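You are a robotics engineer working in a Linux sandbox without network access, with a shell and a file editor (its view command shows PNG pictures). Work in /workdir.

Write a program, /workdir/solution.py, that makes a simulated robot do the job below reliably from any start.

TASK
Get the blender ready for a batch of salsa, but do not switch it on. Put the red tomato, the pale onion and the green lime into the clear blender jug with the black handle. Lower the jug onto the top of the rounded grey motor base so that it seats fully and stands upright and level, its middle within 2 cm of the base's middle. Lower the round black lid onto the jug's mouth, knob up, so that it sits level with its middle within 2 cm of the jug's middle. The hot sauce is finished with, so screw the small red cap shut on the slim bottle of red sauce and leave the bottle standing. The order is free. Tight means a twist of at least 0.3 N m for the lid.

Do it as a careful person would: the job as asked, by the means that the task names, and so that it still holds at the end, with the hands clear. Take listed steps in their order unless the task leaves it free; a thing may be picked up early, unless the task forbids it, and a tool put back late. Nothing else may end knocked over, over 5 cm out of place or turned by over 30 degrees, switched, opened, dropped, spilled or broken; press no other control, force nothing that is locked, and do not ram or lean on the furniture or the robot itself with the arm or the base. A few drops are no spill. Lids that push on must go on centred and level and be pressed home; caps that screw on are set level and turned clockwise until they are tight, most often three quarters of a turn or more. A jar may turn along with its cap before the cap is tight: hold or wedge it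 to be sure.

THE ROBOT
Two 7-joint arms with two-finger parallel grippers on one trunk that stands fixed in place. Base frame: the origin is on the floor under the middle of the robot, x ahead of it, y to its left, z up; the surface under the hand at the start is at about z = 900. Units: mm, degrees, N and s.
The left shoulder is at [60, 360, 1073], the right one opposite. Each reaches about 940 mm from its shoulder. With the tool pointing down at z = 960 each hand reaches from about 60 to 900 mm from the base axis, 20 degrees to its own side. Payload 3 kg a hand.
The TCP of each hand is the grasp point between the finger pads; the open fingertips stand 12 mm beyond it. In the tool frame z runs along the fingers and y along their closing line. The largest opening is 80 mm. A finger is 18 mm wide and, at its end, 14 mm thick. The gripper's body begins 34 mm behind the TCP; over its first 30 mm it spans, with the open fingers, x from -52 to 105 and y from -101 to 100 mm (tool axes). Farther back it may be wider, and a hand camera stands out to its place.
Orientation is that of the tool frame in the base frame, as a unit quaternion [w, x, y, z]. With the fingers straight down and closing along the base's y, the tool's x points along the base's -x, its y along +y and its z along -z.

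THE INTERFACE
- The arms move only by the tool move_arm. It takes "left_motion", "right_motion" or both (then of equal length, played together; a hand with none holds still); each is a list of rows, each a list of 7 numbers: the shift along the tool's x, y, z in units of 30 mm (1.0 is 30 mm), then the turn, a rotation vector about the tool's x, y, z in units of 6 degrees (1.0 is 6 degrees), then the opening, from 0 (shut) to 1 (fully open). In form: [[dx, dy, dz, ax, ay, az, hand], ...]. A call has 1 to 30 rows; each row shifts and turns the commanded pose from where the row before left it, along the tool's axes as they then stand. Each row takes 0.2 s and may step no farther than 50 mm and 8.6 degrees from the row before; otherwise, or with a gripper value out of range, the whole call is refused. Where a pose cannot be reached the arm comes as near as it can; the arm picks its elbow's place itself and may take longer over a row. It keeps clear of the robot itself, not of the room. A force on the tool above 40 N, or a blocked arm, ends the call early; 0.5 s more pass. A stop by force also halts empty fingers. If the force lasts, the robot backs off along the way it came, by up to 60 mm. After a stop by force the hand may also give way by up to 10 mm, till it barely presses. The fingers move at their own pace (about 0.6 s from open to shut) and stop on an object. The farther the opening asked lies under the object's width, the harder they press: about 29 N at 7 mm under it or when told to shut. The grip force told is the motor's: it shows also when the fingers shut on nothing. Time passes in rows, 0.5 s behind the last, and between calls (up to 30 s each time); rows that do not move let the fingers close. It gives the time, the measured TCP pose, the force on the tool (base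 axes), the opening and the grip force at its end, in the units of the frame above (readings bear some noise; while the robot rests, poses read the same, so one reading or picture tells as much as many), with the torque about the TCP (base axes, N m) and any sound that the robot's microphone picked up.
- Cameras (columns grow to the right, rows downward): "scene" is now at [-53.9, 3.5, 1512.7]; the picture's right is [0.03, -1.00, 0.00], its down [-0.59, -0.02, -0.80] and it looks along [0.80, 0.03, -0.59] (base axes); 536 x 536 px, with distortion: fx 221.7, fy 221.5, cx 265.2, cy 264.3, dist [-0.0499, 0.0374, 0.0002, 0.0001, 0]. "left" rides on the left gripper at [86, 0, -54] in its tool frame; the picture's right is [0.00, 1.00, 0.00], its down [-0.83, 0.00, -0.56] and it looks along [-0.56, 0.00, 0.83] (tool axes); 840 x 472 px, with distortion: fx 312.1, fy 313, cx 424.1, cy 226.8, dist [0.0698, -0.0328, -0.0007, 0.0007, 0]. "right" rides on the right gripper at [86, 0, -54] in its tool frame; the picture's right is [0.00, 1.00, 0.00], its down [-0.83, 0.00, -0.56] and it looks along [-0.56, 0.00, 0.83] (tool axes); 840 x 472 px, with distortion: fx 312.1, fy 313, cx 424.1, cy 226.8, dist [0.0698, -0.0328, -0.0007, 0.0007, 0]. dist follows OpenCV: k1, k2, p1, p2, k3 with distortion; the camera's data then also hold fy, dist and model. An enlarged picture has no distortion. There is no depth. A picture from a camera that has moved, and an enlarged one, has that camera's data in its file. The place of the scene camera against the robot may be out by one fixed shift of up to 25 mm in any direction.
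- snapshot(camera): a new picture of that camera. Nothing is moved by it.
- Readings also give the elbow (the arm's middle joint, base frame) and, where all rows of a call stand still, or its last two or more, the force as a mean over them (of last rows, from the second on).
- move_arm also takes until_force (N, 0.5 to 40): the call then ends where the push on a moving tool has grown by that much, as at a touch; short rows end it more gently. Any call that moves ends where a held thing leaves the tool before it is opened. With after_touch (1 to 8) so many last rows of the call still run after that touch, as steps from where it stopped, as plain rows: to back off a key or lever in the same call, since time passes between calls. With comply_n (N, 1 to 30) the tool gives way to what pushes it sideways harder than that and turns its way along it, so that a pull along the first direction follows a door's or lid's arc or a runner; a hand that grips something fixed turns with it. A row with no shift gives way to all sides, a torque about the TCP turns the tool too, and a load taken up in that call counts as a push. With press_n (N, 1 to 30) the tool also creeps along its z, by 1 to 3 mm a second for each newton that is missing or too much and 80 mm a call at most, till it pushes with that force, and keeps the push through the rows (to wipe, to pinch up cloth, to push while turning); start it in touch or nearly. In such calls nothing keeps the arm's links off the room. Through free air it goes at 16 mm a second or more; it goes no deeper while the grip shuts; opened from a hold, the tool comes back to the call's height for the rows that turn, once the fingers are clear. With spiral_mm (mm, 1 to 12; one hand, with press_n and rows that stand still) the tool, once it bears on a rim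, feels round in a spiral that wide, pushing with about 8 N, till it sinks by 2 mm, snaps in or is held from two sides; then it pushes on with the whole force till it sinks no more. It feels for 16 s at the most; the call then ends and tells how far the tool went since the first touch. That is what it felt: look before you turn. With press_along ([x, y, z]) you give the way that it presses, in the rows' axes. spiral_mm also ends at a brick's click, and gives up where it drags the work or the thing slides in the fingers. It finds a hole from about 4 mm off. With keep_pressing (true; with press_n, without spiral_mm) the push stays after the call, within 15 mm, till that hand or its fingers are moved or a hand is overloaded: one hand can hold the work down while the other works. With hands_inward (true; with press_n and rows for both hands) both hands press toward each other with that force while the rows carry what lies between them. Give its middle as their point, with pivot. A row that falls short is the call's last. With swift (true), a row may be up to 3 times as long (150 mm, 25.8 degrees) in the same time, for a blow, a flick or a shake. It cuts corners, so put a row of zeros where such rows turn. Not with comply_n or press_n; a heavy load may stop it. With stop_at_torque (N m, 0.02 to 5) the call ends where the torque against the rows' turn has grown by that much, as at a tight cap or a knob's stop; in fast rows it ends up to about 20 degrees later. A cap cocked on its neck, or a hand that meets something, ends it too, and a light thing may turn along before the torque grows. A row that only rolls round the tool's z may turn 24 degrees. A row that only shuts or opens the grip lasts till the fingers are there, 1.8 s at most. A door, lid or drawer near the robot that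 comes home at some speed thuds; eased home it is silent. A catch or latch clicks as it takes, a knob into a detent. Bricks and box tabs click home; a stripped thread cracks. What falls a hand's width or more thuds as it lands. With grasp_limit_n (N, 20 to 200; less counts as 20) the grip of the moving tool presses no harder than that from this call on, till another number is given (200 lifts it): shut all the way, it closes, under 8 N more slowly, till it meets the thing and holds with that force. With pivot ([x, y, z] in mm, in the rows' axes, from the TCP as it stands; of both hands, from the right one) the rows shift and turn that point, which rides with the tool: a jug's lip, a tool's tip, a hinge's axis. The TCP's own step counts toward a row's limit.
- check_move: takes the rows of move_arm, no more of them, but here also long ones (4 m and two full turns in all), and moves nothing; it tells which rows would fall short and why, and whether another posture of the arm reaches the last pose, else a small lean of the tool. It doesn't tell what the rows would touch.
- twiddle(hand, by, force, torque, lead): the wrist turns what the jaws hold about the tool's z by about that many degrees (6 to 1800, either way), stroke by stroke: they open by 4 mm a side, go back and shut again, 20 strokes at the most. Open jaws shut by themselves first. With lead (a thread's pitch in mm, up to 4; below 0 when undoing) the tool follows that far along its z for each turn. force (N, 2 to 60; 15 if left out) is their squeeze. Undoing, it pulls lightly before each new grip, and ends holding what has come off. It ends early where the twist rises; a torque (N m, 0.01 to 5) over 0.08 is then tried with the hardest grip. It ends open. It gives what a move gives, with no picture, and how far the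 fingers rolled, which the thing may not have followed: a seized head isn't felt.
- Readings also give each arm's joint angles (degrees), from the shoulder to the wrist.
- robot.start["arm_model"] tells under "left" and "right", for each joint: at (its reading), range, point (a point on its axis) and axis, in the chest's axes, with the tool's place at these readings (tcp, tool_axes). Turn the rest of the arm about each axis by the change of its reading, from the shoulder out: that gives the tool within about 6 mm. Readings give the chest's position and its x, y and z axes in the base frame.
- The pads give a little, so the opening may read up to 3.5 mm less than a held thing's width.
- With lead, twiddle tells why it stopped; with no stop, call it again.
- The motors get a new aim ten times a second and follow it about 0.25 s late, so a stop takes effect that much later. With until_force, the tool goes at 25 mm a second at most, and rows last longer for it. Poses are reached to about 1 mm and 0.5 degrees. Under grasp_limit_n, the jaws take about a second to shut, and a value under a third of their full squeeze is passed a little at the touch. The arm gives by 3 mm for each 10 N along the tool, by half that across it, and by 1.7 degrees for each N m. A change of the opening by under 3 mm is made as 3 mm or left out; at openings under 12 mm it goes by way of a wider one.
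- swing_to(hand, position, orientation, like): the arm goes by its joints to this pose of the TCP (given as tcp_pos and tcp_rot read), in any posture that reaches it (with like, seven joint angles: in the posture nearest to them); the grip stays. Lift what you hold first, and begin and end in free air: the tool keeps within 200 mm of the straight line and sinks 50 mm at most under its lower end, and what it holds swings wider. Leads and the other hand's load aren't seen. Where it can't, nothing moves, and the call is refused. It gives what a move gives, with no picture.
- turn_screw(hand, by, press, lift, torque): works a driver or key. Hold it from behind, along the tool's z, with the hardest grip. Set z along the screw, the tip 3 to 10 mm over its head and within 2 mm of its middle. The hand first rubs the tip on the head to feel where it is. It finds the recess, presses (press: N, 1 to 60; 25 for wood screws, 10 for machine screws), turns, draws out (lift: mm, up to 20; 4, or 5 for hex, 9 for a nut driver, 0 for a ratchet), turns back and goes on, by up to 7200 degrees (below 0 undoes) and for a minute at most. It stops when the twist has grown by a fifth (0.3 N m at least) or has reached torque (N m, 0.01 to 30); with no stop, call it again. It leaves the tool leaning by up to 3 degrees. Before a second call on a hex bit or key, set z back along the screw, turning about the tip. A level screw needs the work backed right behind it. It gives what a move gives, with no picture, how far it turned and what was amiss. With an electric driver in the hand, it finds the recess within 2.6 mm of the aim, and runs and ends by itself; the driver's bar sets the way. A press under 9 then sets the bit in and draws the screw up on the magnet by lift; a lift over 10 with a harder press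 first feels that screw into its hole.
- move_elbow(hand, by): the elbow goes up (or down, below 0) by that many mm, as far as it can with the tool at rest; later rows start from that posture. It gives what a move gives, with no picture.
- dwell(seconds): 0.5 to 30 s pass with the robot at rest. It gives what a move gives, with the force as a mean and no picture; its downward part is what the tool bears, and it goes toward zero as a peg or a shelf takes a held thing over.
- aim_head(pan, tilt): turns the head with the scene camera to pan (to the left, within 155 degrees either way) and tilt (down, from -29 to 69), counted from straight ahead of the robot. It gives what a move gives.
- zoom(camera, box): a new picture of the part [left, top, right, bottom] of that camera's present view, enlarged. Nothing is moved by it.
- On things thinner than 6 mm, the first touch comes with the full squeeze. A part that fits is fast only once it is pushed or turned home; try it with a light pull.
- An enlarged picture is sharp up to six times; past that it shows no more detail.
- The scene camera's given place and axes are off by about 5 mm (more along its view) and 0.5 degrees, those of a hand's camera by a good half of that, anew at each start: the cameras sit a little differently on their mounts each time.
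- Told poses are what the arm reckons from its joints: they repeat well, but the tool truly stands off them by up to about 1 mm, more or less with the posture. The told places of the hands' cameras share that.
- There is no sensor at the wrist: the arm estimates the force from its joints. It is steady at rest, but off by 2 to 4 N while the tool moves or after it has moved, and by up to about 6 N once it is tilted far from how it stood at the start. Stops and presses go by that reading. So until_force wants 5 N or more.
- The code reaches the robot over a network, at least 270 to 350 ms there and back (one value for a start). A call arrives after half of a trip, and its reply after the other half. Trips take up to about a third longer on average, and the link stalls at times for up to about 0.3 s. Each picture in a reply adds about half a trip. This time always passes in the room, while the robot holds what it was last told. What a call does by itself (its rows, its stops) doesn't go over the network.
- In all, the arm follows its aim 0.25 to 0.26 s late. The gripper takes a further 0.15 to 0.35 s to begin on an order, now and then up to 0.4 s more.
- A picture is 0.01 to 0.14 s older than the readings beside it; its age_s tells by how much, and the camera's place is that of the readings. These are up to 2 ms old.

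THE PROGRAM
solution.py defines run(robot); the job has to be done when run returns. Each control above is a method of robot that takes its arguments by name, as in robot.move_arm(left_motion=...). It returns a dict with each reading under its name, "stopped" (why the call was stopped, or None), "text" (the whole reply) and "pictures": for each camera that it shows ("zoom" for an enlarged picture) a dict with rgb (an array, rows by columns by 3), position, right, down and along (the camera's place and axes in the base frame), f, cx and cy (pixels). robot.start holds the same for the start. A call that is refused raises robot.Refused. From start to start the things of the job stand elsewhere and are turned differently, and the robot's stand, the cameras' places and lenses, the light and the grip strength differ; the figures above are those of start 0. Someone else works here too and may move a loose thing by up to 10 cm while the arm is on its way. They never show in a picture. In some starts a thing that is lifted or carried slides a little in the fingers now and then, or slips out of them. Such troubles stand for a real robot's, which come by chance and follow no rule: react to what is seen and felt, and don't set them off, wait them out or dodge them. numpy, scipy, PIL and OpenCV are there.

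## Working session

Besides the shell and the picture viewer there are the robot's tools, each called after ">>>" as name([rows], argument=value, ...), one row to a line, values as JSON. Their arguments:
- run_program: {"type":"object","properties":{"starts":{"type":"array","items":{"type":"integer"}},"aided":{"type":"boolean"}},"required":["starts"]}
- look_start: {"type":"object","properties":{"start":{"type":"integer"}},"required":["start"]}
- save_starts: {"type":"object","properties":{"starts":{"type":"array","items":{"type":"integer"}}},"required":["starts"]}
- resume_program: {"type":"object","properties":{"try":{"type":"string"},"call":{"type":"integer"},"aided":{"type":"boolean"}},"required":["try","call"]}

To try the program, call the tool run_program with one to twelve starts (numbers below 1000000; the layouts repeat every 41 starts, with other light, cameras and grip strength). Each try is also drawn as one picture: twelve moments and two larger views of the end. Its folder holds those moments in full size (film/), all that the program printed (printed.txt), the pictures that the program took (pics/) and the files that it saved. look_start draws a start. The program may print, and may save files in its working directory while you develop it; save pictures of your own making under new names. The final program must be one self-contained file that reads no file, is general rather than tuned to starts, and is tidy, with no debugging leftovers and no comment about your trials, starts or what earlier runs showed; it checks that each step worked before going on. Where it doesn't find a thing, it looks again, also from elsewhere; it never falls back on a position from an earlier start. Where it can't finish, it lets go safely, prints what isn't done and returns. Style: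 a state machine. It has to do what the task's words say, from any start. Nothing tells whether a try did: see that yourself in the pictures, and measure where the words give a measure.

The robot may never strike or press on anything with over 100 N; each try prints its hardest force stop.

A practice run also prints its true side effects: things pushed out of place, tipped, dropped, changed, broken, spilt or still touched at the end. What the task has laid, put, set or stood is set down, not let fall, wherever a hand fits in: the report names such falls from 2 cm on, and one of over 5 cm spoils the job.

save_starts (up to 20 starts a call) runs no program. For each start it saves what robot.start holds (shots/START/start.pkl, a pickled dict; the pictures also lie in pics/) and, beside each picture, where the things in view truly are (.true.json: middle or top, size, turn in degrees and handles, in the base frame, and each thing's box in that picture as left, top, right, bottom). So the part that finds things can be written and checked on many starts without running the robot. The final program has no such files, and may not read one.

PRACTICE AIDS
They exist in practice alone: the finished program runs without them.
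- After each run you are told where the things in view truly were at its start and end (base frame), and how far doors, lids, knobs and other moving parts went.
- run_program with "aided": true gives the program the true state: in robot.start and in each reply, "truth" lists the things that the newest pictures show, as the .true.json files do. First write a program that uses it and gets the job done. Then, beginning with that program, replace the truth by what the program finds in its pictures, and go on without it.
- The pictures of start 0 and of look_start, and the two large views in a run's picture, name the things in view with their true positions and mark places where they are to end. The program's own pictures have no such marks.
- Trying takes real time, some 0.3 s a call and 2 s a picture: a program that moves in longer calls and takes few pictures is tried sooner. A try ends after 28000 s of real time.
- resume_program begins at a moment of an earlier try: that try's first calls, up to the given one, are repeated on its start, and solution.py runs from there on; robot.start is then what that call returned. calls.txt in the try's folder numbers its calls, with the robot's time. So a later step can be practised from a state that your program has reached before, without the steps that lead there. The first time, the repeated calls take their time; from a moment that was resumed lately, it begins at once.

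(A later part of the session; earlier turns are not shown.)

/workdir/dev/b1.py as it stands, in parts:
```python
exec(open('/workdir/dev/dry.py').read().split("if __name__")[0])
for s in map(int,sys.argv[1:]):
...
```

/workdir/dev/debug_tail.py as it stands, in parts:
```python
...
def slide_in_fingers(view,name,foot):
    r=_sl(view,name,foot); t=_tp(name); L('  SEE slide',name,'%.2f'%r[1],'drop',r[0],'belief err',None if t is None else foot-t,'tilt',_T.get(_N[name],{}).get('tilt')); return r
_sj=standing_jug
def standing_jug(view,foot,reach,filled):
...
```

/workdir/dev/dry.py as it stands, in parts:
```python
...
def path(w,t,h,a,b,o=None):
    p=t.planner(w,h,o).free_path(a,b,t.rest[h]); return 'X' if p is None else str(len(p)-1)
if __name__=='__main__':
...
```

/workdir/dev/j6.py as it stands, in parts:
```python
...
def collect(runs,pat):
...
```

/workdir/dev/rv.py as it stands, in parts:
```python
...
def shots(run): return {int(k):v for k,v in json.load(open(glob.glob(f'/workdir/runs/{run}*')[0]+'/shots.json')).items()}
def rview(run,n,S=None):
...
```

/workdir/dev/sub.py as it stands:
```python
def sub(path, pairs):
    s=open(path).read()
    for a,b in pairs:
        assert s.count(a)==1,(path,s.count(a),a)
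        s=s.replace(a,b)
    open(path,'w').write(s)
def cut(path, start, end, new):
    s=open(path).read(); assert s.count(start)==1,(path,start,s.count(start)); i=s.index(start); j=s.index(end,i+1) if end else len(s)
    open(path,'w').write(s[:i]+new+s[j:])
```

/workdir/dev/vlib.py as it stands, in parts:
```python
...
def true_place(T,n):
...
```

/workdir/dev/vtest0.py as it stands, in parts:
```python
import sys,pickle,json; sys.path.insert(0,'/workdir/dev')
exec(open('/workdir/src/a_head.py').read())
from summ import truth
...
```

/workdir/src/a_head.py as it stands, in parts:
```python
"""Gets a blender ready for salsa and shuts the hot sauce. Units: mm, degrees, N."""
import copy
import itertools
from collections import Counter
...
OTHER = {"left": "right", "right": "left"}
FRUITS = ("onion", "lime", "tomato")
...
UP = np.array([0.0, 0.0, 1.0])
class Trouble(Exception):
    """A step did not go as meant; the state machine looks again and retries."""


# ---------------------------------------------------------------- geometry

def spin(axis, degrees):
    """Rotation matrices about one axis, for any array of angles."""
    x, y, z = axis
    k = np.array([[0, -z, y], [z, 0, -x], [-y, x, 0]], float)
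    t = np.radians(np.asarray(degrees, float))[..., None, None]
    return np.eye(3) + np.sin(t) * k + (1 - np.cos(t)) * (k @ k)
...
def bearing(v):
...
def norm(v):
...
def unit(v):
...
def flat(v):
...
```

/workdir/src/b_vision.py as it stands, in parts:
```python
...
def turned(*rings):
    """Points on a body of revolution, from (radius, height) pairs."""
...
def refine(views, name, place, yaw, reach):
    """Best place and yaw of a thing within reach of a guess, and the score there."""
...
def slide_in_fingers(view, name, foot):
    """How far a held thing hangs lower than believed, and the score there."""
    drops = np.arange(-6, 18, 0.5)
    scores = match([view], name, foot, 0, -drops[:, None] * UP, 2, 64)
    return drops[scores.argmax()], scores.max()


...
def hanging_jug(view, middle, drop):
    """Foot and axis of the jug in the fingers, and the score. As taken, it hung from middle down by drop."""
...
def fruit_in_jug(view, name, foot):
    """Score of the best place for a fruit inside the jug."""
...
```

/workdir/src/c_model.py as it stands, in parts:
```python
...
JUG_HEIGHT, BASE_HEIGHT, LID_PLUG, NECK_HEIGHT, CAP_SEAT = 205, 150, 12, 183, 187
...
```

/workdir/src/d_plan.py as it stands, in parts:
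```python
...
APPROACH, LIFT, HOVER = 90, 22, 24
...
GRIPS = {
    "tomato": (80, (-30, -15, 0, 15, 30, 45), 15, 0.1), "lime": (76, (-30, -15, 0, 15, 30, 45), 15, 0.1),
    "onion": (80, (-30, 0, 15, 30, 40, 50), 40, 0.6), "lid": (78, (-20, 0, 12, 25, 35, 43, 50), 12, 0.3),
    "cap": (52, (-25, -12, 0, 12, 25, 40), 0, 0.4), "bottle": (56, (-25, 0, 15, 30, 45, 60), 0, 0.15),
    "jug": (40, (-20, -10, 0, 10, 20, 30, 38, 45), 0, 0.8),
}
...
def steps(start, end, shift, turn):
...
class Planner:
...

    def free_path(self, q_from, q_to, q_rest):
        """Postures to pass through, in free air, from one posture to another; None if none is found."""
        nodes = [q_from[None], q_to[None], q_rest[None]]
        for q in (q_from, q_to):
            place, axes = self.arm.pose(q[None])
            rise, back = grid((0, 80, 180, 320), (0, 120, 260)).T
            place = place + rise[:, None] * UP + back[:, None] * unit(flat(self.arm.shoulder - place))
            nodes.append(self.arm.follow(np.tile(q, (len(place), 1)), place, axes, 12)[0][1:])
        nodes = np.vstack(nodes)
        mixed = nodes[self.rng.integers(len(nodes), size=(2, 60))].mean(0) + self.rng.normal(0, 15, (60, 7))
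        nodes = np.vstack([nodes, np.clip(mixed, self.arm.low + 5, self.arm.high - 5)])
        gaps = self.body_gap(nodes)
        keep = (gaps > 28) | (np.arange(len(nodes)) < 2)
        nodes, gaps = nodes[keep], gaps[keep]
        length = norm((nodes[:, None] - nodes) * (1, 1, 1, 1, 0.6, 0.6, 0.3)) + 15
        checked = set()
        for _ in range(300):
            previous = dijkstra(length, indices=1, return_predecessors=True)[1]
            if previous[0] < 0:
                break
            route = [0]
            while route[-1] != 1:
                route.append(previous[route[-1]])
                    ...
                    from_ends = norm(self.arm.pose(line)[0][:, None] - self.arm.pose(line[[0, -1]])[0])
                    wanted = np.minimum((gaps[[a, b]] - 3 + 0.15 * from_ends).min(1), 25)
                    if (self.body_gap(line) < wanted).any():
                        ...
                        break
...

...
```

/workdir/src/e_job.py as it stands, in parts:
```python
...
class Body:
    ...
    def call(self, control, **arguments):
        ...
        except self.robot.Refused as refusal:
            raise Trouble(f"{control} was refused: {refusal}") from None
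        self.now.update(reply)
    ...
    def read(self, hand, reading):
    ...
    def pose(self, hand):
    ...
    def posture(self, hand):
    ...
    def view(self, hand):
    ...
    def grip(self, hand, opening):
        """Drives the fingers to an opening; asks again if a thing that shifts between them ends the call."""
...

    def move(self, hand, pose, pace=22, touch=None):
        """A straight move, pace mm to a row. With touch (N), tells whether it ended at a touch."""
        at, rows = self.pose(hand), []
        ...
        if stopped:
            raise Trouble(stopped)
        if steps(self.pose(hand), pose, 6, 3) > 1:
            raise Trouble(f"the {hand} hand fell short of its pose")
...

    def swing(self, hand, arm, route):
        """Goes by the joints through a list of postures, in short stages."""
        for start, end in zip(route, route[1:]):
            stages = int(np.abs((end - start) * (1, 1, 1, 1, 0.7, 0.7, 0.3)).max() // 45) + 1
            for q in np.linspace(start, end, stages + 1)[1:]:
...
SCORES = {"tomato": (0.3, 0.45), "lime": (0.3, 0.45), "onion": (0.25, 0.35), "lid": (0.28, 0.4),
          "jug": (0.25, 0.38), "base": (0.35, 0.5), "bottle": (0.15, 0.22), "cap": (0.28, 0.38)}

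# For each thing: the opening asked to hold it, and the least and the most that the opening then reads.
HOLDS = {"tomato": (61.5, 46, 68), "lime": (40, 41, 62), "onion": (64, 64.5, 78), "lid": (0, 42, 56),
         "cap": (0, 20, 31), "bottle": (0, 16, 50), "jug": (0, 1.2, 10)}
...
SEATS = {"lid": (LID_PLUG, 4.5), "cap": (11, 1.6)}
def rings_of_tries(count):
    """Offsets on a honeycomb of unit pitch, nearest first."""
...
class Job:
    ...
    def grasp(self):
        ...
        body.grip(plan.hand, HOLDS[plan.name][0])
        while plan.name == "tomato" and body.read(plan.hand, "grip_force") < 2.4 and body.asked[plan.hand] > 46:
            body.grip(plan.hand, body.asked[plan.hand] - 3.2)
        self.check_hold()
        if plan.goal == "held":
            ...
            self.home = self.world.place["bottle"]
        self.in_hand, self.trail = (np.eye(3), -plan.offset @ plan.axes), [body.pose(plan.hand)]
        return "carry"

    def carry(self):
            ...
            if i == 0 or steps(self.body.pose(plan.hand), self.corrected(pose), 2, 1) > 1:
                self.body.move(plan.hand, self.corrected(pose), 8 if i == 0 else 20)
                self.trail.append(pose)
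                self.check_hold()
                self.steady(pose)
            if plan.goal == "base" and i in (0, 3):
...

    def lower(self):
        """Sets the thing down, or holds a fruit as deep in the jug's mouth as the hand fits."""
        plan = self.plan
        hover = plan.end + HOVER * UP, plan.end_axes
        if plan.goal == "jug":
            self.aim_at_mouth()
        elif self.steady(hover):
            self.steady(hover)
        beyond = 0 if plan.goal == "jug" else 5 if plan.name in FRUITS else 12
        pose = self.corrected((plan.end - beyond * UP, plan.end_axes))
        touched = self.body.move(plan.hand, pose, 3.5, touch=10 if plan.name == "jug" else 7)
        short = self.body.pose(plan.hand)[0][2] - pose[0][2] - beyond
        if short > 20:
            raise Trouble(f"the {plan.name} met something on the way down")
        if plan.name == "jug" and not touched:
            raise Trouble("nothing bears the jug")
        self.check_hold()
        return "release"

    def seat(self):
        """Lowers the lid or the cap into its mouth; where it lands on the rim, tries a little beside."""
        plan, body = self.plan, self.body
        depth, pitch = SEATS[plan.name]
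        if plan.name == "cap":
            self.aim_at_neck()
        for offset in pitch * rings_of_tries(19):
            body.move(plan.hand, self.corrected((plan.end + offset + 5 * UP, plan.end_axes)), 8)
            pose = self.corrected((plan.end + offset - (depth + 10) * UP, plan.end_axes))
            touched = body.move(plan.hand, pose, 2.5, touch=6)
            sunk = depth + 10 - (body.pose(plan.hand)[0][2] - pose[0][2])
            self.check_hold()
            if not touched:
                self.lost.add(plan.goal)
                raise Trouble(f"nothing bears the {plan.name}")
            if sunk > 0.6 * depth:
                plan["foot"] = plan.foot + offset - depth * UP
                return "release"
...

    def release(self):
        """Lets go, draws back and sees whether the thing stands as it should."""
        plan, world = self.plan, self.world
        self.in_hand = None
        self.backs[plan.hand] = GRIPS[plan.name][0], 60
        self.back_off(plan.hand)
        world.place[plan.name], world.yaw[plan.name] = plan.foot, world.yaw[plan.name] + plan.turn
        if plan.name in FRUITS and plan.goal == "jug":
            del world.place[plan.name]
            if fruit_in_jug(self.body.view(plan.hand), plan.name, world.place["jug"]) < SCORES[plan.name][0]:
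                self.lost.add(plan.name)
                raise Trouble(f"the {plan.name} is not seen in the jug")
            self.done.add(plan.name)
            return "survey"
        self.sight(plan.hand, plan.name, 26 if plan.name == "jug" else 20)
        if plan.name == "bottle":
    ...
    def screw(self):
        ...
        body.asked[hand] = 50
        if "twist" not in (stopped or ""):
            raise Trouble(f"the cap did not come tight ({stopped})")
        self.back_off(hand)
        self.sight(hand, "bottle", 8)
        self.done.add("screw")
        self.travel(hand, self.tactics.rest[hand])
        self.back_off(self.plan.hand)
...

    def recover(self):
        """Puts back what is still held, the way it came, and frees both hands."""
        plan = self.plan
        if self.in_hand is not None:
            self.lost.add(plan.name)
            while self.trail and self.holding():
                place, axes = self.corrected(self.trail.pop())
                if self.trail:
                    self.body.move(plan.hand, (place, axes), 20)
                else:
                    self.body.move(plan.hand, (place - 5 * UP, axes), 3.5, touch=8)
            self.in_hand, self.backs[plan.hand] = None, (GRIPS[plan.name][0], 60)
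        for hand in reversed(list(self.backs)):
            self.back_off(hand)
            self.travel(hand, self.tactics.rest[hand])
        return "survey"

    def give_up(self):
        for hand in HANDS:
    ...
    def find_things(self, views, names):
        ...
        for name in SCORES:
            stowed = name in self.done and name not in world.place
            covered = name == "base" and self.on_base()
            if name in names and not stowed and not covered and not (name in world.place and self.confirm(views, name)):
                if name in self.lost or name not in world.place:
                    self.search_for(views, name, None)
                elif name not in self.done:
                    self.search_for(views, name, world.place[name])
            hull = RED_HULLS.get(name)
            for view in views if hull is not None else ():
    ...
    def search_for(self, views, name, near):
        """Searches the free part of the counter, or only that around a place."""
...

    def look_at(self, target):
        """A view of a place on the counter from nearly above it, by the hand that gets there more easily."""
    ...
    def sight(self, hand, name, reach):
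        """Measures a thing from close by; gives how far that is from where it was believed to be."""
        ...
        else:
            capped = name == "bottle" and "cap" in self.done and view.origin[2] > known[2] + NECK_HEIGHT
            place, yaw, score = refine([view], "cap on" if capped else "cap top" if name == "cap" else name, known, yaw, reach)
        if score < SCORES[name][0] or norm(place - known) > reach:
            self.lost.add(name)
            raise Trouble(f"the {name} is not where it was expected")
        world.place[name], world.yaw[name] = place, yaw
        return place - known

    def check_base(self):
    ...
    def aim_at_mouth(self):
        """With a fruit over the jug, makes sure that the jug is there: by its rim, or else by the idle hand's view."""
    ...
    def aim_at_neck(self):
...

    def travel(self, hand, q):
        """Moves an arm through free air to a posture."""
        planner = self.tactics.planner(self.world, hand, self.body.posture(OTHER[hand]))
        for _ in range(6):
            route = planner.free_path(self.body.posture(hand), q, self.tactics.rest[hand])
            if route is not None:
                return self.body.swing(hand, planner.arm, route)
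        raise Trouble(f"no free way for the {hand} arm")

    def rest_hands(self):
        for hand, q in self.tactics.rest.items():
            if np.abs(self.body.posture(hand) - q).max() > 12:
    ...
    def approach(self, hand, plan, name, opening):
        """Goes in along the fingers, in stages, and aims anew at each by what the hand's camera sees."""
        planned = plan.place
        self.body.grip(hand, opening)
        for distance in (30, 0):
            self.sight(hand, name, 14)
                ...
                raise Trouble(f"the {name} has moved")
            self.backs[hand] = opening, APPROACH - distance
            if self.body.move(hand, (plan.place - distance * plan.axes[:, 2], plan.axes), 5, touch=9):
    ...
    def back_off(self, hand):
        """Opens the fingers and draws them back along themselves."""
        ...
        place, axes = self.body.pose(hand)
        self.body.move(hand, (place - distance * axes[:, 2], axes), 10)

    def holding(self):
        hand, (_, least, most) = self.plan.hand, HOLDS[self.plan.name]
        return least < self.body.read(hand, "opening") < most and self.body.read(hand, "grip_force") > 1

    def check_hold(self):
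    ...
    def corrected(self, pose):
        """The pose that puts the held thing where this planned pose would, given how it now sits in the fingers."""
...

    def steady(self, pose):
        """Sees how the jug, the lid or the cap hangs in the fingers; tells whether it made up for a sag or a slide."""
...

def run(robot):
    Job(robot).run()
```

View /workdir/v/a.png

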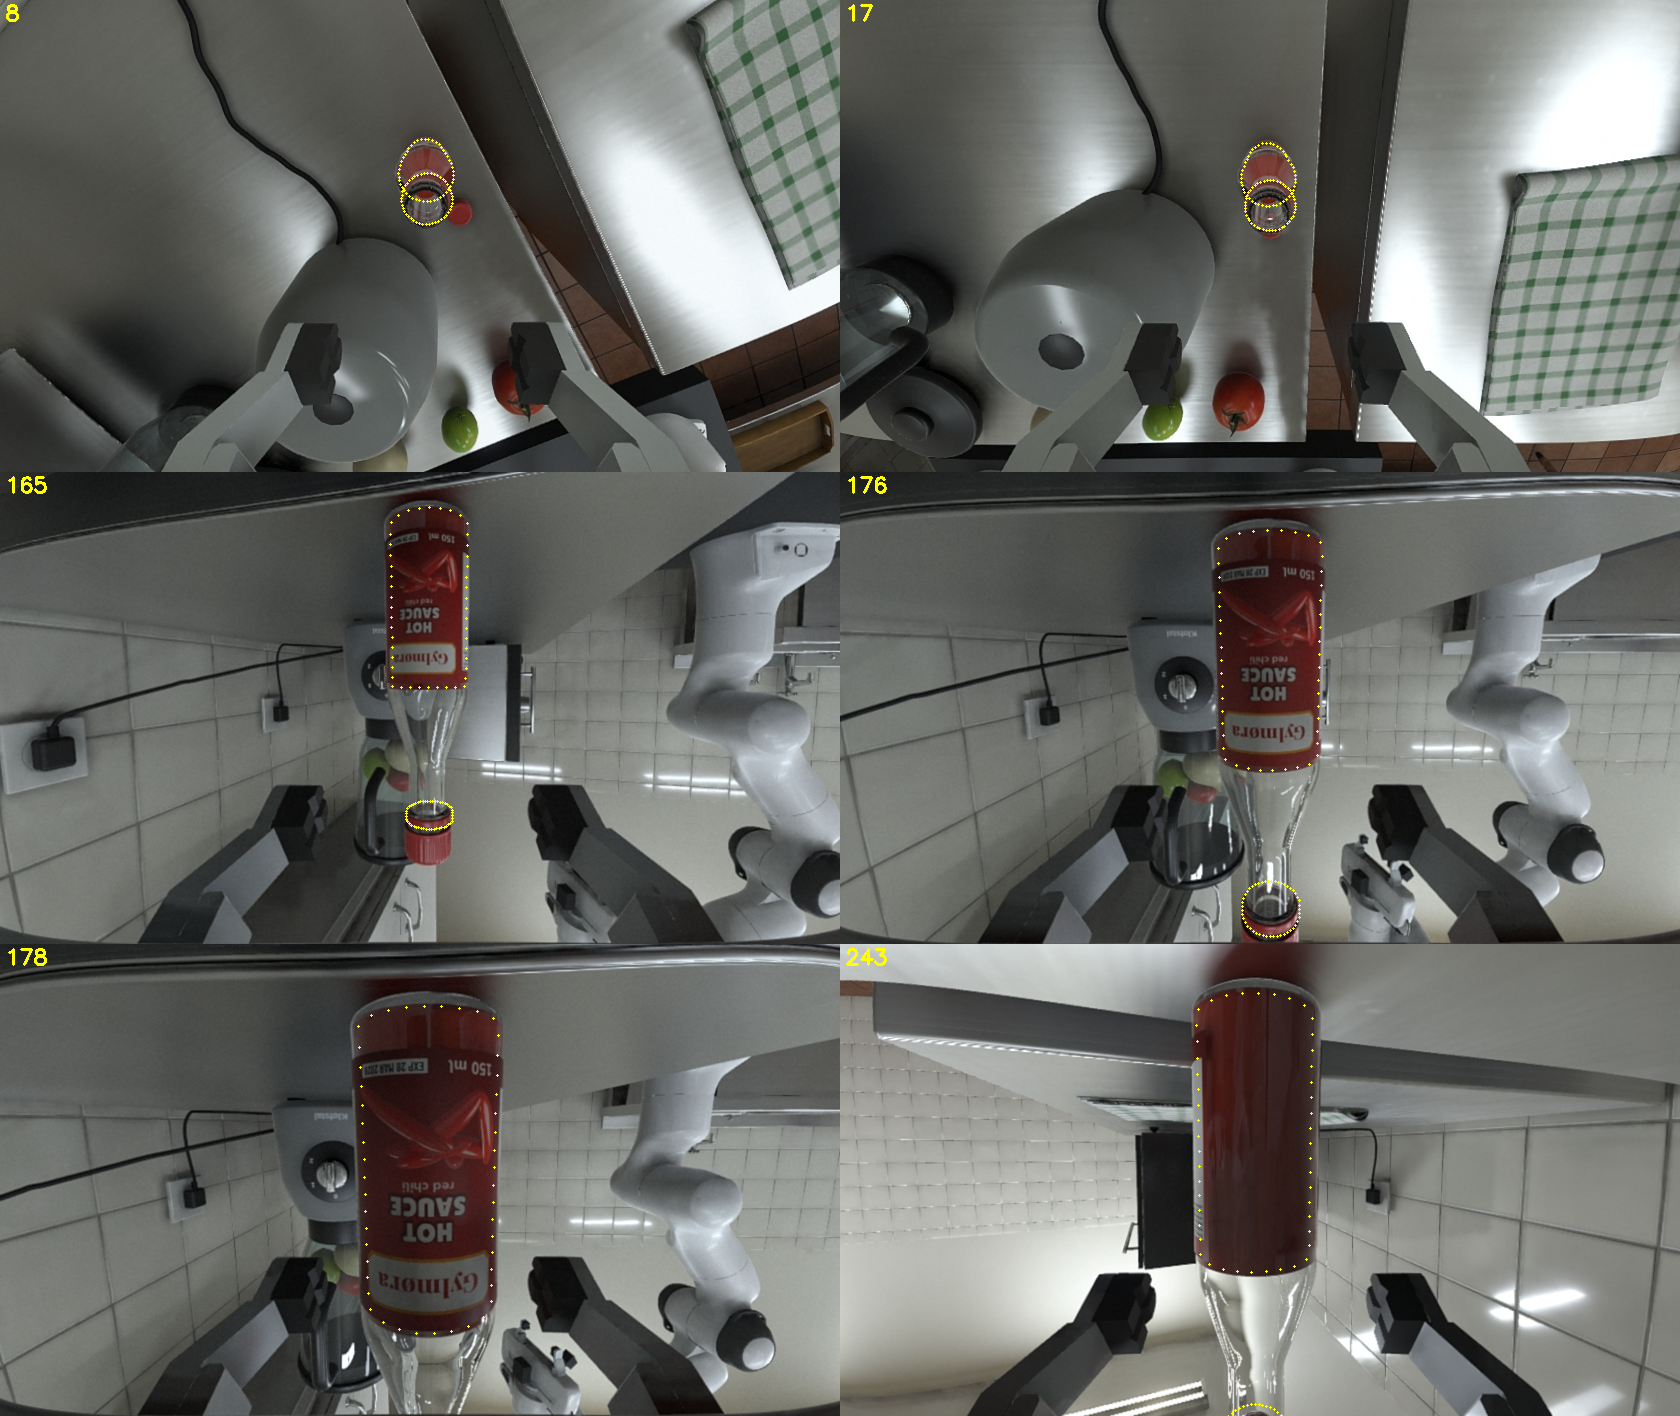

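```bash
cd /workdir; cat > dev/conf.py <<'EOF'
import sys,glob,re,collections,numpy as np
D=collections.defaultdict(list); S=collections.defaultdict(list)
for r in sys.argv[1:]:
  for f in sorted(glob.glob(f'/workdir/runs/{r}*/log.txt')):
    tag=f.split('/')[-2]
    for l in open(f):
        if ' CONF ' in l:
            w=l.split('CONF')[1].split(); d=collections.defaultdict(list)
            for a,b in zip(w[::2],w[1::2]): d[a].append(float(b))
            for a in d:
                if len(d[a])>1: D[a].append((max(d[a]),tag[4:]+':'+l.split()[0]))
        if ' SEARCH ' in l:
            w=l.split('SEARCH')[1].split(); S[w[0]].append((float(w[2]),tag[4:]+':'+l.split()[0]))
for T,n in (D,'confirm'),(S,'search'):
  for a in T: s=sorted(T[a]); print(n,a,len(s),'med %.2f'%s[len(s)//2][0],' '.join('%.2f@%s'%x for x in s[:5]))
EOF
python3 dev/conf.py 020; cat dev/j6.py | head -12; cat > dev/k1.py <<'EOF'
exec(open('/workdir/dev/j6.py').read().split("if __name__=='__main__':\n    V=collect")[0])
V=[v for v in collect(sys.argv[1:],'SEE bottle') if v.origin[2]<1050]
rng=np.random.default_rng(0)
for r,z0,z1 in (21,4,90),(22,4,90),(22.6,4,90),(23,4,90),(23,22,90),(23,22,89):
    SHAPES['x']=[("red",1,turned((r,z0),(r,z1)))]
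    E=[];S=[]
    for v in V:
        p=true_place(v.T,'bottle'); f,_,s=refine([v],'x',p+flat(rng.uniform(-4,4,3)),0,14); d=unit(flat(p-v.origin)); E.append(((f-p)@d,(f-p)@np.cross(UP,d))); S.append(s)
    E=np.array(E); print(r,z0,z1,len(E),'depth',E[:,0].round().astype(int),'lat max',np.abs(E[:,1]).max().round(1),'min score %.2f'%min(S))
EOF
python3 dev/k1.py 020_start1 020_start2 020_start4 020_start5 019_start3
```

```text
confirm tomato 28 med 0.74 0.73@start2:98 0.74@start0:120 0.74@start0:13 0.74@start0:133 0.74@start0:169
confirm lime 22 med 0.78 0.75@start4:37 0.75@start4:59 0.75@start5:33 0.75@start5:56 0.77@start2:35
confirm onion 17 med 0.55 0.50@start4:37 0.53@start2:35 0.53@start5:33 0.55@start0:120 0.55@start0:133
confirm lid 54 med 0.81 0.00@start4:130 0.00@start4:150 0.00@start4:175 0.00@start4:192 0.00@start4:226
confirm jug 54 med 0.66 0.18@start0:133 0.52@start1:203 0.53@start1:153 0.53@start1:177 0.59@start1:105
confirm base 12 med 0.94 0.52@start0:89 0.94@start0:120 0.94@start0:13 0.94@start0:133 0.94@start0:22
confirm bottle 54 med 0.51 0.48@start4:130 0.48@start5:136 0.48@start5:79 0.49@start4:105 0.49@start4:248
confirm cap 35 med 0.81 0.79@start4:37 0.79@start4:82 0.79@start5:136 0.79@start5:33 0.79@start5:79
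search tomato 5 med 0.67 0.60@start2:4 0.66@start4:4 0.67@start0:4 0.73@start1:4 0.73@start5:4
search lime 5 med 0.72 0.67@start2:4 0.68@start4:4 0.72@start5:4 0.73@start1:4 0.75@start0:4
search onion 5 med 0.52 0.45@start4:4 0.47@start2:4 0.52@start0:4 0.52@start5:4 0.53@start1:4
search lid 5 med 0.64 0.48@start2:4 0.64@start4:4 0.64@start5:4 0.67@start1:4 0.76@start0:4
search jug 6 med 0.66 0.51@start4:4 0.60@start0:4 0.60@start2:4 0.66@start5:4 0.67@start0:133
search base 8 med 0.89 0.44@start4:17 0.52@start0:80 0.81@start2:4 0.88@start0:4 0.89@start0:109
search bottle 5 med 0.34 0.27@start2:4 0.31@start5:4 0.34@start1:4 0.34@start4:4 0.35@start0:4
search cap 5 med 0.59 0.57@start0:4 0.57@start4:4 0.59@start1:4 0.63@start2:4 0.77@start5:4
exec(open('/workdir/dev/rv.py').read().split("if __name__")[0])
import re
def collect(runs,pat):
    out=[]
    for run in runs:
        S=shots(run); log=open(glob.glob(f'/workdir/runs/{run}*')[0]+'/log.txt').read()
        for n in sorted(set(int(m) for m in re.findall(r'^ *(\d+) +\S+ +'+pat,log,re.M))):
            if 'blender jug' in S[n]['truth']: v=rview(run,n,S); v.tag=f'{run}:{n}'; out.append(v)
    return out
def tint(v,blur):
    k=('tint',blur)
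    if k not in v._maps:
21 4 90 25 depth [19 -3 -3 -4 -4 -4  3  2  4  2  3  3 -2 -2 -3 -3 -2 -1 -1 -4 -3 -3 -1 -1  0] lat max 6.4 min score 0.41
22 4 90 25 depth [-2 -3 -2 -2 -2 -2  5  4  6  4  4  5  1  0  0  0  1  1  1 -2 -1 -1  0  0  1] lat max 2.7 min score 0.44
22.6 4 90 25 depth [-1 -2 -1 -1 -1 -1  6  5  7  5  5  6  2  3  2  2  3  3  2 -2  0  0  2  1  2] lat max 3.6 min score 0.41
23 4 90 25 depth [ 0 -1  0  0  0  0  7  6  7  6  5  7  3  4  3  2  4  4  3 -1  0  0  3  2  2] lat max 4.0 min score 0.38
23 22 90 25 depth [ -9   1  25   7   2   1 -11  -2   1  11  -1   1  -6   3   4   2   4   6   3  14   0   0   6   6   2] lat max 6.6 min score 0.30
23 22 89 25 depth [ -9  -6  -2   4   0   0 -11  -4   0  -3  -2   0  -7   5   3   1   6   5   3  16  -3  -2  10   5   1] lat max 9.2 min score 0.28
```

```bash
cd /workdir; cat > dev/k2.py <<'EOF'
exec(open('/workdir/dev/j6.py').read().split("if __name__=='__main__':\n    V=collect")[0])
import collections
D=collections.defaultdict(list)
for run in sys.argv[1:]:
    S=shots(run); log=open(glob.glob(f'/workdir/runs/{run}*')[0]+'/log.txt').read(); inside=set(); jug=None
    for l in log.split('\n'):
        if 'SEE in jug' in l: inside.add(l.split()[5])
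        if 'FOUND' in l and inside:
            n=int(l.split()[0])
            if n-1 not in S or 'blender jug' not in S[n]['truth']: continue
            V=[rview(run,k,S) for k in (n-1,n)]; p=true_place(V[1].T,'jug')
            for f in FRUITS: D[f,f in inside].append(max(fruit_in_jug(v,f,p) for v in V))
for k in sorted(D): print(k,np.sort(D[k]).round(2).tolist()[:14] if k[1] else np.sort(D[k]).round(2).tolist()[-8:])
EOF
python3 dev/k2.py 020_start1 020_start2 020_start4 020_start5 020_start0; grep -h "SEE in jug" runs/020*/log.txt | awk '{printf "%s %s, ",$6,$7}'; echo; grep -h "SEE jug rim F\|SEE jug hang" runs/020*/log.txt | cut -c14-150 | sed 's/at \[[^]]*\]//'; grep -h "SEE slide" runs/020*/log.txt | cut -c18-90 | head -40
```

```text
('lime', False) [0.1, 0.1, 0.1, 0.1, 0.11]
('lime', True) [0.28, 0.28, 0.28, 0.28, 0.29, 0.37, 0.37, 0.37, 0.38, 0.4, 0.43, 0.43, 0.43, 0.43]
('onion', True) [0.42, 0.43, 0.51, 0.52, 0.52, 0.53, 0.53, 0.53, 0.53, 0.53, 0.54, 0.54, 0.54, 0.55]
('tomato', False) [0.01, 0.01, 0.01, 0.03, 0.03, 0.11, 0.12, 0.12]
('tomato', True) [0.55, 0.56, 0.56, 0.56, 0.56, 0.56, 0.57, 0.59, 0.59, 0.59, 0.59, 0.61, 0.61, 0.61]
onion 0.82, lime 0.70, tomato 0.76, onion 0.79, lime 0.63, tomato 0.73, onion 0.79, lime 0.83, tomato 0.79, onion 0.81, lime 0.80, tomato 0.83, onion 0.81, lime 0.76, tomato 0.70, 
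SEE jug hanging 0.64  lean 8.4 middle err [-0.8 -0.4  0.6] tilt 8
SEE jug hanging 0.62  lean 8.3 middle err [ 0.4 -0.1  0.1] tilt 8
SEE jug hanging 0.63  lean 2.0 middle err [-2.2  1.6  2.5] tilt 0
SEE jug hanging 0.59  lean 2.9 middle err [ 0.1 -0.5  1.2] tilt 3
SEE jug hanging 0.62  lean 5.6 middle err [-1.3 -1.8  3.3] tilt 5
SEE jug hanging 0.60  lean 1.9 middle err [ 0.3 -4.4  2.1] tilt 1
SEE jug hanging 0.65  lean 1.7 middle err [-3.6 -3.4  0.1] tilt 1
SEE jug hanging 0.65  lean 2.4 middle err [-2.3  0.2  1.8] tilt 3
SEE jug hanging 0.63  lean 2.8 middle err [-3.2 -3.3 -2. ] tilt 1
SEE jug hanging 0.62  lean 2.8 middle err [ 0.2 -0.1 -0.1] tilt 3
SEE jug rim F 0.58  moved [-0.3  1.2  0. ] err [-0.6  0.7  0. ] tilt 0
SEE jug rim F 0.65  moved [ 0.3 -1.   0. ] err [-0.1 -0.9  0. ] tilt 0
SEE jug rim F 0.38  moved [0.3 1.  0. ] err [0.  0.6 0. ] tilt 0
SEE jug hanging 0.60  lean 5.4 middle err [-3.   3.   5.9] tilt 5
SEE jug hanging 0.56  lean 0.6 middle err [-1.1  1.1  2. ] tilt 0
SEE jug hanging 0.57  lean 0.6 middle err [0.7 0.1 1. ] tilt 0
SEE jug hanging 0.55  lean 3.2 middle err [ 3.3  1.4 -3.1] tilt 1
SEE jug hanging 0.60  lean 3.2 middle err [0.9 0.3 0.5] tilt 3
SEE jug hanging 0.59  lean 0.4 middle err [1.2 0.1 1. ] tilt 0
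SEE jug rim F 0.53  moved [-2.7  0.   0. ] err [-1.6  0.3  0. ] tilt 0
SEE jug rim F 0.38  moved [-0.7  0.4  0. ] err [-0.9  0.7  0. ] tilt 0
SEE jug rim F 0.29  moved [-0.3  0.3  0. ] err [-0.9  0.8  0. ] tilt 0
SEE jug hanging 0.69  lean 5.4 middle err [-2.5  1.8  0.7] tilt 5
SEE jug hanging 0.64  lean 0.5 middle err [-2.3  2.9  0.4] tilt 0
SEE jug hanging 0.67  lean 1.9 middle err [-1.2  1.8  1.1] tilt 1
SEE jug hanging 0.67  lean 0.6 middle err [-1.9  2.3  0.9] tilt 2
SEE jug hanging 0.67  lean 0.6 middle err [-1.9  2.3  0.9] tilt 2
SEE jug rim F 0.41  moved [ 1.6 -1.7  0. ] err [1.3 1.2 0. ] tilt 0
SEE jug rim F 0.37  moved [ 0.4 -1.3  0. ] err [0.9 0.8 0. ] tilt 0
SEE jug rim F 0.48  moved [ 0.3 -0.6  0. ] err [0.  0.8 0. ] tilt 0
SEE jug hanging 0.60  lean 6.5 middle err [ 0.2 -2.8  4.7] tilt 5
SEE jug hanging 0.59  lean 0.7 middle err [ 0.3 -1.7  0.2] tilt 1
SEE jug hanging 0.60  lean 3.1 middle err [ 0.8 -4.2 -2.3] tilt 1
SEE jug hanging 0.65  lean 2.3 middle err [ 2.2  0.1 -0.7] tilt 3
SEE jug hanging 0.62  lean 1.5 middle err [ 2.1 -2.8 -0.2] tilt 1
SEE jug rim F 0.56  moved [-2.6  2.7  0. ] err [-3.3  1.6  0. ] tilt 0
SEE jug rim F 0.55  moved [ 3.3 -0.3  0. ] err [ 1.3 -0.   0. ] tilt 0
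SEE jug rim F 0.48  moved [1.3 1.  0. ] err [0.9 1.1 0. ] tilt 0
SEE jug hanging 0.66  lean 5.5 middle err [-1.6 -1.5  1.5] tilt 5
SEE jug hanging 0.61  lean 1.2 middle err [ 0.8 -0.7  0.9] tilt 1
SEE jug hanging 0.63  lean 0.2 middle err [-0.9 -0.7  2.3] tilt 1
SEE jug hanging 0.63  lean 0.2 middle err [-0.9 -0.7  2.3] tilt 1
SEE jug rim F 0.45  moved [2.  2.4 0. ] err [0.9 1.  0. ] tilt 0
SEE jug rim F 0.60  moved [2.3 0.7 0. ] err [2.2 0.5 0. ] tilt 0
SEE jug rim F 0.33  moved [0.  0.3 0. ] err [1.1 0.4 0. ] tilt 0
slide lid 0.80 drop -0.5 belief err [0.4 0.1 1.1] tilt 0
slide lid 0.52 drop -1.0 belief err [ 0.6 -0.2  1. ] tilt 0
slide lid 0.65 drop 0.0 belief err [ 0.2 -0.   0.9] tilt 0
slide cap 0.48 drop 1.5 belief err [ 2.1 -0.8 -0.9] tilt 0
slide cap 0.71 drop 1.0 belief err [ 2.5 -0.7 -0.3] tilt 1
slide cap 0.72 drop 1.0 belief err [ 2.  -0.5 -0.1] tilt 0
slide lid 0.84 drop 1.5 belief err [-0.3  0.1 -0.1] tilt 0
slide lid 0.43 drop -1.0 belief err [ 0.1  1.1 -0.1] tilt 0
slide lid 0.55 drop -1.5 belief err [ 0.1  1.3 -1. ] tilt 0
slide lid 0.48 drop 3.5 belief err [-2.1 -3.6  0.9] tilt 1
slide lid 0.44 drop -5.5 belief err [-1.9 -3.4  0.2] tilt 1
slide lid 0.53 drop 3.0 belief err [-2.1 -2.6  4.8] tilt 0
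slide lid 0.54 drop 3.5 belief err [-2.5 -2.2  4.5] tilt 0
slide cap 0.72 drop 0.5 belief err [ 1.  -2.7 -0.5] tilt 0
slide cap 0.75 drop 0.5 belief err [ 1.5 -2.5 -0.8] tilt 0
slide cap 0.69 drop 1.0 belief err [ 2.4 -1.6 -0.2] tilt 0
slide lid 0.68 drop -0.5 belief err [-0.1  1.2  1.1] tilt 1
slide lid 0.59 drop 1.5 belief err [0.8 0.3 0.7] tilt 1
slide lid 0.66 drop 3.0 belief err [1.2 0.3 2.6] tilt 1
slide cap 0.86 drop 0.0 belief err [-0.8 -0.4  0.8] tilt 0
slide cap 0.88 drop 0.5 belief err [-0.7 -0.5  0.1] tilt 0
slide cap 0.87 drop 1.0 belief err [-0.1 -0.6  0.3] tilt 0
slide lid 0.63 drop -0.5 belief err [1.8 1.6 0.7] tilt 1
slide lid 0.60 drop -2.0 belief err [ 1.4  1.6 -0.4] tilt 0
slide lid 0.63 drop -2.0 belief err [1.5 1.2 0. ] tilt 0
slide lid 0.64 drop 1.5 belief err [ 1.2  1.  -0.9] tilt 0
slide cap 0.86 drop 0.5 belief err [ 0.  -0.7  0.4] tilt 0
slide cap 0.88 drop 0.0 belief err [-1.   0.  -0.4] tilt 0
slide cap 0.87 drop 0.5 belief err [-0.7  0.3  0.1] tilt 0
```

```bash
cd /workdir; grep -h -B4 -A8 REFUSED runs/020*/log.txt | cut -c1-150; grep -h -o "dq [0-9]*" runs/020*/log.txt | sort -k2 -n | uniq -c | tail -12 | tr '\n' ' '
```

```text
182  350.7 CHOOSE
182  350.7 PLAN jug bottle -> held left cost 8 lean None place [ 651.7 -226.8  987. ] end None cpu 0
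182  350.7 REACH
183  355.4     swing_to left [ 557.6  272.1 1362.4] op 79.8 gf 0.0 F [-1.9  0.5  1.5] q [ 36   2 -16  74 -23 112  36] dq 7   
184  355.4 REFUSED swing_to was refused: it found no way there; nothing moved
184  355.4 TROUBLE reach swing_to was refused: it found no way there; nothing moved
184  355.4 RECOVER
184  355.4 SURVEY
185  358.2     swing_to left [ 310.2  330.1 1399.6] op 79.8 gf 0.0 F [0.4 1.9 1.1] q [  6 -38   1 102  -1 120 -19] dq 0   
187  358.2   FOUND lid[ 0 -1  0] jug[-1  2  0] base[ 0 -3  0] bottle[1 0 0] lost set()
187  358.2   CONF lid 0.32 lid 0.48 jug 0.63 jug 0.56 bottle 0.01 bottle 0.60
187  358.2 CHOOSE
187  358.2 PLAN jug bottle -> held left cost 8 lean None place [ 651.7 -226.8  987. ] end None cpu 0
     93 dq 0      60 dq 1      43 dq 2      30 dq 3      12 dq 4       8 dq 5       5 dq 6       2 dq 7       1 dq 8       2 dq 9       2 dq 12 
```

```bash
cd /workdir; cat > /tmp/ed.py <<'EOF'
import sys; sys.path.insert(0,'/workdir/dev')
from sub import sub,cut
A='/workdir/src/a_head.py'; B='/workdir/src/b_vision.py'; D='/workdir/src/d_plan.py'; E='/workdir/src/e_job.py'; T='/workdir/dev/debug_tail.py'
sub(A,[('''looks again and retries."""
''','''looks again and retries."""


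class Refusal(Trouble):
    """The robot refused a call, and nothing moved."""


class Slip(Trouble):
    """A held thing shifted in the fingers or left them."""
''')])
sub(B,[('''    "neck":''','''    "bottle side": [("red", 1, turned((21.8, 4), (21.8, 90)))],
    "neck":'''),('np.arange(-6, 18, 0.5)','np.arange(-3, 18, 0.5)')])
sub(D,[('"bottle": (56, (-25, 0, 15, 30, 45, 60), 0, 0.15)','"bottle": (56, (-33, -24, -12, 0), -12, 0.15)'),
('''    def free_path(self, q_from, q_to, q_rest):
        """Postures to pass through, in free air, from one posture to another; None if none is found."""''',
'''    def free_path(self, q_from, q_to, q_rest, margin):
        """Postures to pass through from one posture to another, a margin clear of all; None if none is found."""'''),
('keep = (gaps > 28)','keep = (gaps > margin + 3)'),('from_ends).min(1), 25)','from_ends).min(1), margin)'),
])
sub(E,[('raise Trouble(f"{control} was refused','raise Refusal(f"{control} was refused'),
('''    def move(self, hand, pose, pace=22, touch=None):
        """A straight move, pace mm to a row. With touch (N), tells whether it ended at a touch."""''',
'''    def move(self, hand, pose, pace, touch=None, within=6):
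        """A straight move, pace mm to a row. With touch (N), tells whether it ended at a touch."""'''),
('''            raise Trouble(stopped)
        if steps(self.pose(hand), pose, 6, 3) > 1:''','''            raise (Slip if "left the tool" in stopped else Trouble)(stopped)
        if steps(self.pose(hand), pose, within, within / 2) > 1:'''),
('''    def swing(self, hand, arm, route):
        """Goes by the joints through a list of postures, in short stages."""''','''    def swing(self, hand, arm, route, stage=45):
        """Goes by the joints through a list of postures, in stages of so many degrees."""'''),
('.max() // 45) + 1','.max() // stage) + 1'),
('"base": (0.35, 0.5)','"base": (0.55, 0.68)'),
('"tomato": (61.5, 46, 68)','"tomato": (64.2, 52, 69)'),
('''        while plan.name == "tomato" and body.read(plan.hand, "grip_force") < 2.4 and body.asked[plan.hand] > 46:
            body.grip(plan.hand, body.asked[plan.hand] - 3.2)
''','''        if plan.name == "tomato":
            self.feel_for_tomato()
'''),
('''                self.body.move(plan.hand, self.corrected(pose), 8 if i == 0 else 20)
                self.trail.append(pose)
                self.check_hold()
''','''                self.bring(pose, 8 if i == 0 else 20)
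                self.trail.append(pose)
'''),
('''        self.in_hand, self.trail = (np.eye(3), -plan.offset @ plan.axes), [body.pose(plan.hand)]
''','''        self.in_hand, self.trail = (np.eye(3), -plan.offset @ plan.axes), [(plan.place, plan.axes)]
'''),
('''        if "twist" not in (stopped or ""):
            raise Trouble(f"the cap did not come tight ({stopped})")
        self.back_off(hand)
        self.sight(hand, "bottle", 8)
        self.done.add("screw")
''','''        if "twist" not in (stopped or ""):
            raise Trouble(f"the cap did not come tight ({stopped})")
        self.back_off(hand)
        self.sight(hand, "bottle", 10)
        self.done.add("screw")
'''),
('''            stowed = name in self.done and name not in world.place
''','''            stowed = name in self.done and name not in world.place
'''),
('''                    self.search_for(views, name, None)
''','''                    self.search_for(views, name, None)
                    if name in FRUITS and name in self.lost:
                        self.seek_in_jug(views, name)
'''),
('''    def look_at(self, target):''','''    def seek_in_jug(self, views, name):
        """Counts a fruit as done if it shows inside the jug."""
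        world = self.world
        if "jug" in world.place and max(fruit_in_jug(view, name, world.place["jug"]) for view in views) > 0.35:
            world.place.pop(name, None)
            self.lost.discard(name)
            self.done.add(name)

    def look_at(self, target):'''),
('''            capped = name == "bottle" and "cap" in self.done and view.origin[2] > known[2] + NECK_HEIGHT
            place, yaw, score = refine([view], "cap on" if capped else "cap top" if name == "cap" else name, known, yaw, reach)
''','''            bottle = "bottle side" if view.origin[2] < known[2] + 150 else "cap on" if "cap" in self.done else "bottle"
            place, yaw, score = refine([view], {"bottle": bottle, "cap": "cap top"}.get(name, name), known, yaw, reach)
'''),
('''"grip_force") > 1
''','''"grip_force") > 0.6
'''),
])
cut(E,'    def lower(self):','    def release(self):','''    def lower(self):
        """Sets the thing down, or holds a fruit as deep in the jug's mouth as the hand fits."""
        plan = self.plan
        hover = plan.end + HOVER * UP, plan.end_axes
        if plan.goal == "jug":
            self.aim_at_mouth()
        elif self.steady(hover):
            self.steady(hover)
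        beyond = 0 if plan.goal == "jug" else 5 if plan.name in FRUITS else 12
        for short in (6, 20):
            touched = self.bring((plan.end - beyond * UP, plan.end_axes), 3.5, 10 if plan.name == "jug" else 7)
            if plan.name == "jug" and not touched:
                raise Trouble("nothing bears the jug")
            if self.above_end() < short:
                return "release"
        raise Trouble(f"the {plan.name} met something on the way down")

    def seat(self):
        """Lowers the lid or the cap into its mouth; where it lands on the rim, tries a little beside."""
        plan = self.plan
        depth, pitch = SEATS[plan.name]
        if plan.name == "cap":
            self.aim_at_neck()
        for offset in pitch * rings_of_tries(19):
            above = plan.end + offset + 5 * UP, plan.end_axes
            self.bring(above, 8)
            if not self.bring((plan.end + offset - (depth + 10) * UP, plan.end_axes), 2.5, 6):
                self.lost.add(plan.goal)
                raise Trouble(f"nothing bears the {plan.name}")
            if self.above_end() < -0.6 * depth:
                plan["foot"] = plan.foot + offset
                return "release"
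            self.bring(above, 8)
        raise Trouble(f"the {plan.name} did not find its seat")

''')
sub(E,[('''        self.in_hand = None
        self.backs[plan.hand] = GRIPS[plan.name][0], 60
        self.back_off(plan.hand)
        world.place[plan.name], world.yaw[plan.name] = plan.foot, world.yaw[plan.name] + plan.turn
        if plan.name in FRUITS and plan.goal == "jug":
            del world.place[plan.name]
            if fruit_in_jug(self.body.view(plan.hand), plan.name, world.place["jug"]) < SCORES[plan.name][0]:
                self.lost.add(plan.name)
                raise Trouble(f"the {plan.name} is not seen in the jug")
            self.done.add(plan.name)
            return "survey"
''','''        self.let_go()
        if plan.name in FRUITS and plan.goal == "jug":
            self.seek_in_jug([self.body.view(plan.hand)], plan.name)
            if plan.name not in self.done:
                raise Trouble(f"the {plan.name} is not seen in the jug")
            return "survey"
'''),
('''            raise Trouble(f"the {name} is not where it was expected")
        world.place[name], world.yaw[name] = place, yaw
''','''            raise Trouble(f"the {name} is not where it was expected")
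        world.place[name], world.yaw[name] = place, yaw
        self.lost.discard(name)
''')])
cut(E,'    def recover(self):','    def give_up(self):','''    def recover(self):
        """Puts back what is still held, the way it came, and frees both hands."""
        if self.in_hand is not None:
            while self.trail and self.holding():
                place, axes = self.trail.pop()
                if self.trail:
                    self.bring((place, axes), 20)
                else:
                    self.bring((place - 5 * UP, axes), 3.5, 8)
            self.let_go()
        for hand in reversed(list(self.backs)):
            self.back_off(hand)
            self.travel(hand, self.tactics.rest[hand])
        return "survey"

''')
cut(E,'    def travel(self, hand, q):','    def rest_hands(self):','''    def travel(self, hand, q):
        """Moves an arm through free air to a posture; where that fails, by a closer way and in shorter stages."""
        planner = self.tactics.planner(self.world, hand, self.body.posture(OTHER[hand]))
        for margin, stage in (25, 45), (25, 25), (20, 20), (16, 15), (12, 15), (8, 10):
            route = planner.free_path(self.body.posture(hand), q, self.tactics.rest[hand], margin)
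            if route is not None:
                with contextlib.suppress(Refusal):
                    return self.body.swing(hand, planner.arm, route, stage)
        raise Trouble(f"no free way for the {hand} arm")

''')
sub(A,[('import copy\n','import contextlib\nimport copy\n')])
sub(E,[('''        planned = plan.place
        self.body.grip(hand, opening)
        for distance in (30, 0):''','''        planned, way = plan.place, norm(plan.place - plan.before)
        self.body.grip(hand, opening)
        for distance in (way / 3, 0):'''),('opening, APPROACH - distance','opening, way - distance'),
('''        self.body.move(hand, (place - distance * axes[:, 2], axes), 10)
''','''        self.body.move(hand, (place - distance * axes[:, 2], axes), 10, within=25)

    def feel_for_tomato(self):
        """Shuts a little farther each time till the tomato is just held: asked for more, the jaws would crush it."""
        hand, body = self.plan.hand, self.body
        for opening in np.arange(body.asked[hand] - 0.8, 57, -0.8):
            if body.read(hand, "grip_force") < 1.8:
                body.grip(hand, opening + 4)
                body.grip(hand, opening)

    def let_go(self):
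        """Opens the hand and draws it clear. The thing is taken to be where it was left, till it has been seen."""
        plan, world = self.plan, self.world
        place = self.body.pose(plan.hand)[0]
        at_start, at_end = norm(place - plan.place), norm(place - plan.end)
        if at_end < min(at_start, 80):
            sunk = SEATS[plan.name][0] if plan.name in SEATS and plan.goal != "counter" else 0
            world.place[plan.name], world.yaw[plan.name] = plan.foot - sunk * UP, world.yaw[plan.name] + plan.turn
        self.lost.add(plan.name)
        self.in_hand, self.backs[plan.hand] = None, (GRIPS[plan.name][0], 60 if min(at_start, at_end) < 100 else 0)
        self.back_off(plan.hand)
''')])
cut(E,'    def steady(self, pose):','def run(robot)','''    def above_end(self):
        """How much higher the held thing is than the plan would have it at its end."""
        return self.body.pose(self.plan.hand)[0][2] - self.corrected((self.plan.end, self.plan.end_axes))[0][2]

    def bring(self, pose, pace, touch=None):
        """Moves the held thing to a planned pose, going on after a slide in the fingers; tells of a touch."""
        hand = self.plan.hand
        for _ in range(6):
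            try:
                touched = self.body.move(hand, self.corrected(pose), pace, touch)
            except Slip:
                self.body.grip(hand, self.body.asked[hand])
                self.check_hold()
                self.see_hold()
            else:
                self.check_hold()
                return touched
        raise Trouble(f"the {self.plan.name} keeps slipping")

    def see_hold(self):
        """Sees how the jug, the lid or the cap now hangs in the fingers."""
        plan = self.plan
        place, axes = self.body.pose(plan.hand)
        if plan.name == "jug":
            offset = spin(UP, bearing(axes[:, 1]) - bearing(plan.axes[:, 1])) @ plan.offset
            foot, axis, score = hanging_jug(self.body.view(plan.hand), place - flat(offset), offset[2])
            tilt = Rotation.align_vectors([UP @ plan.axes], [axis @ axes])[0]
            if score > 0.35 and np.degrees(tilt.magnitude()) < 30:
                self.in_hand = tilt.as_matrix(), (foot - place) @ axes
        elif plan.name in SEATS:
            foot = place + axes @ self.in_hand[1]
            drop, score = slide_in_fingers(self.body.view(plan.hand), plan.name, foot)
            if score > 0.45 and drop > 4.5:
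                self.in_hand = np.eye(3), (foot - drop * UP - place) @ axes

    def steady(self, pose):
        """Makes up for any sag or slide of the held thing at a planned pose; tells whether there was one."""
        self.see_hold()
        askew = steps(self.body.pose(self.plan.hand), self.corrected(pose), 3.5, 1.5) > 1
        if askew:
            self.bring(pose, 8)
        return askew


''')
sub('/workdir/dev/dry.py',[('t.rest[h]); return','t.rest[h],25); return')])
sub(T,[("'neck':","'bottle side':'hot sauce bottle','neck':"),("; return r\n_ft=","; return r\n_ft=")])
EOF
python3 /tmp/ed.py && dev/build.sh && python3 -m pyflakes solution.py | head
```

```text
1641 solution.py
python3.13: No module named pyflakes
```

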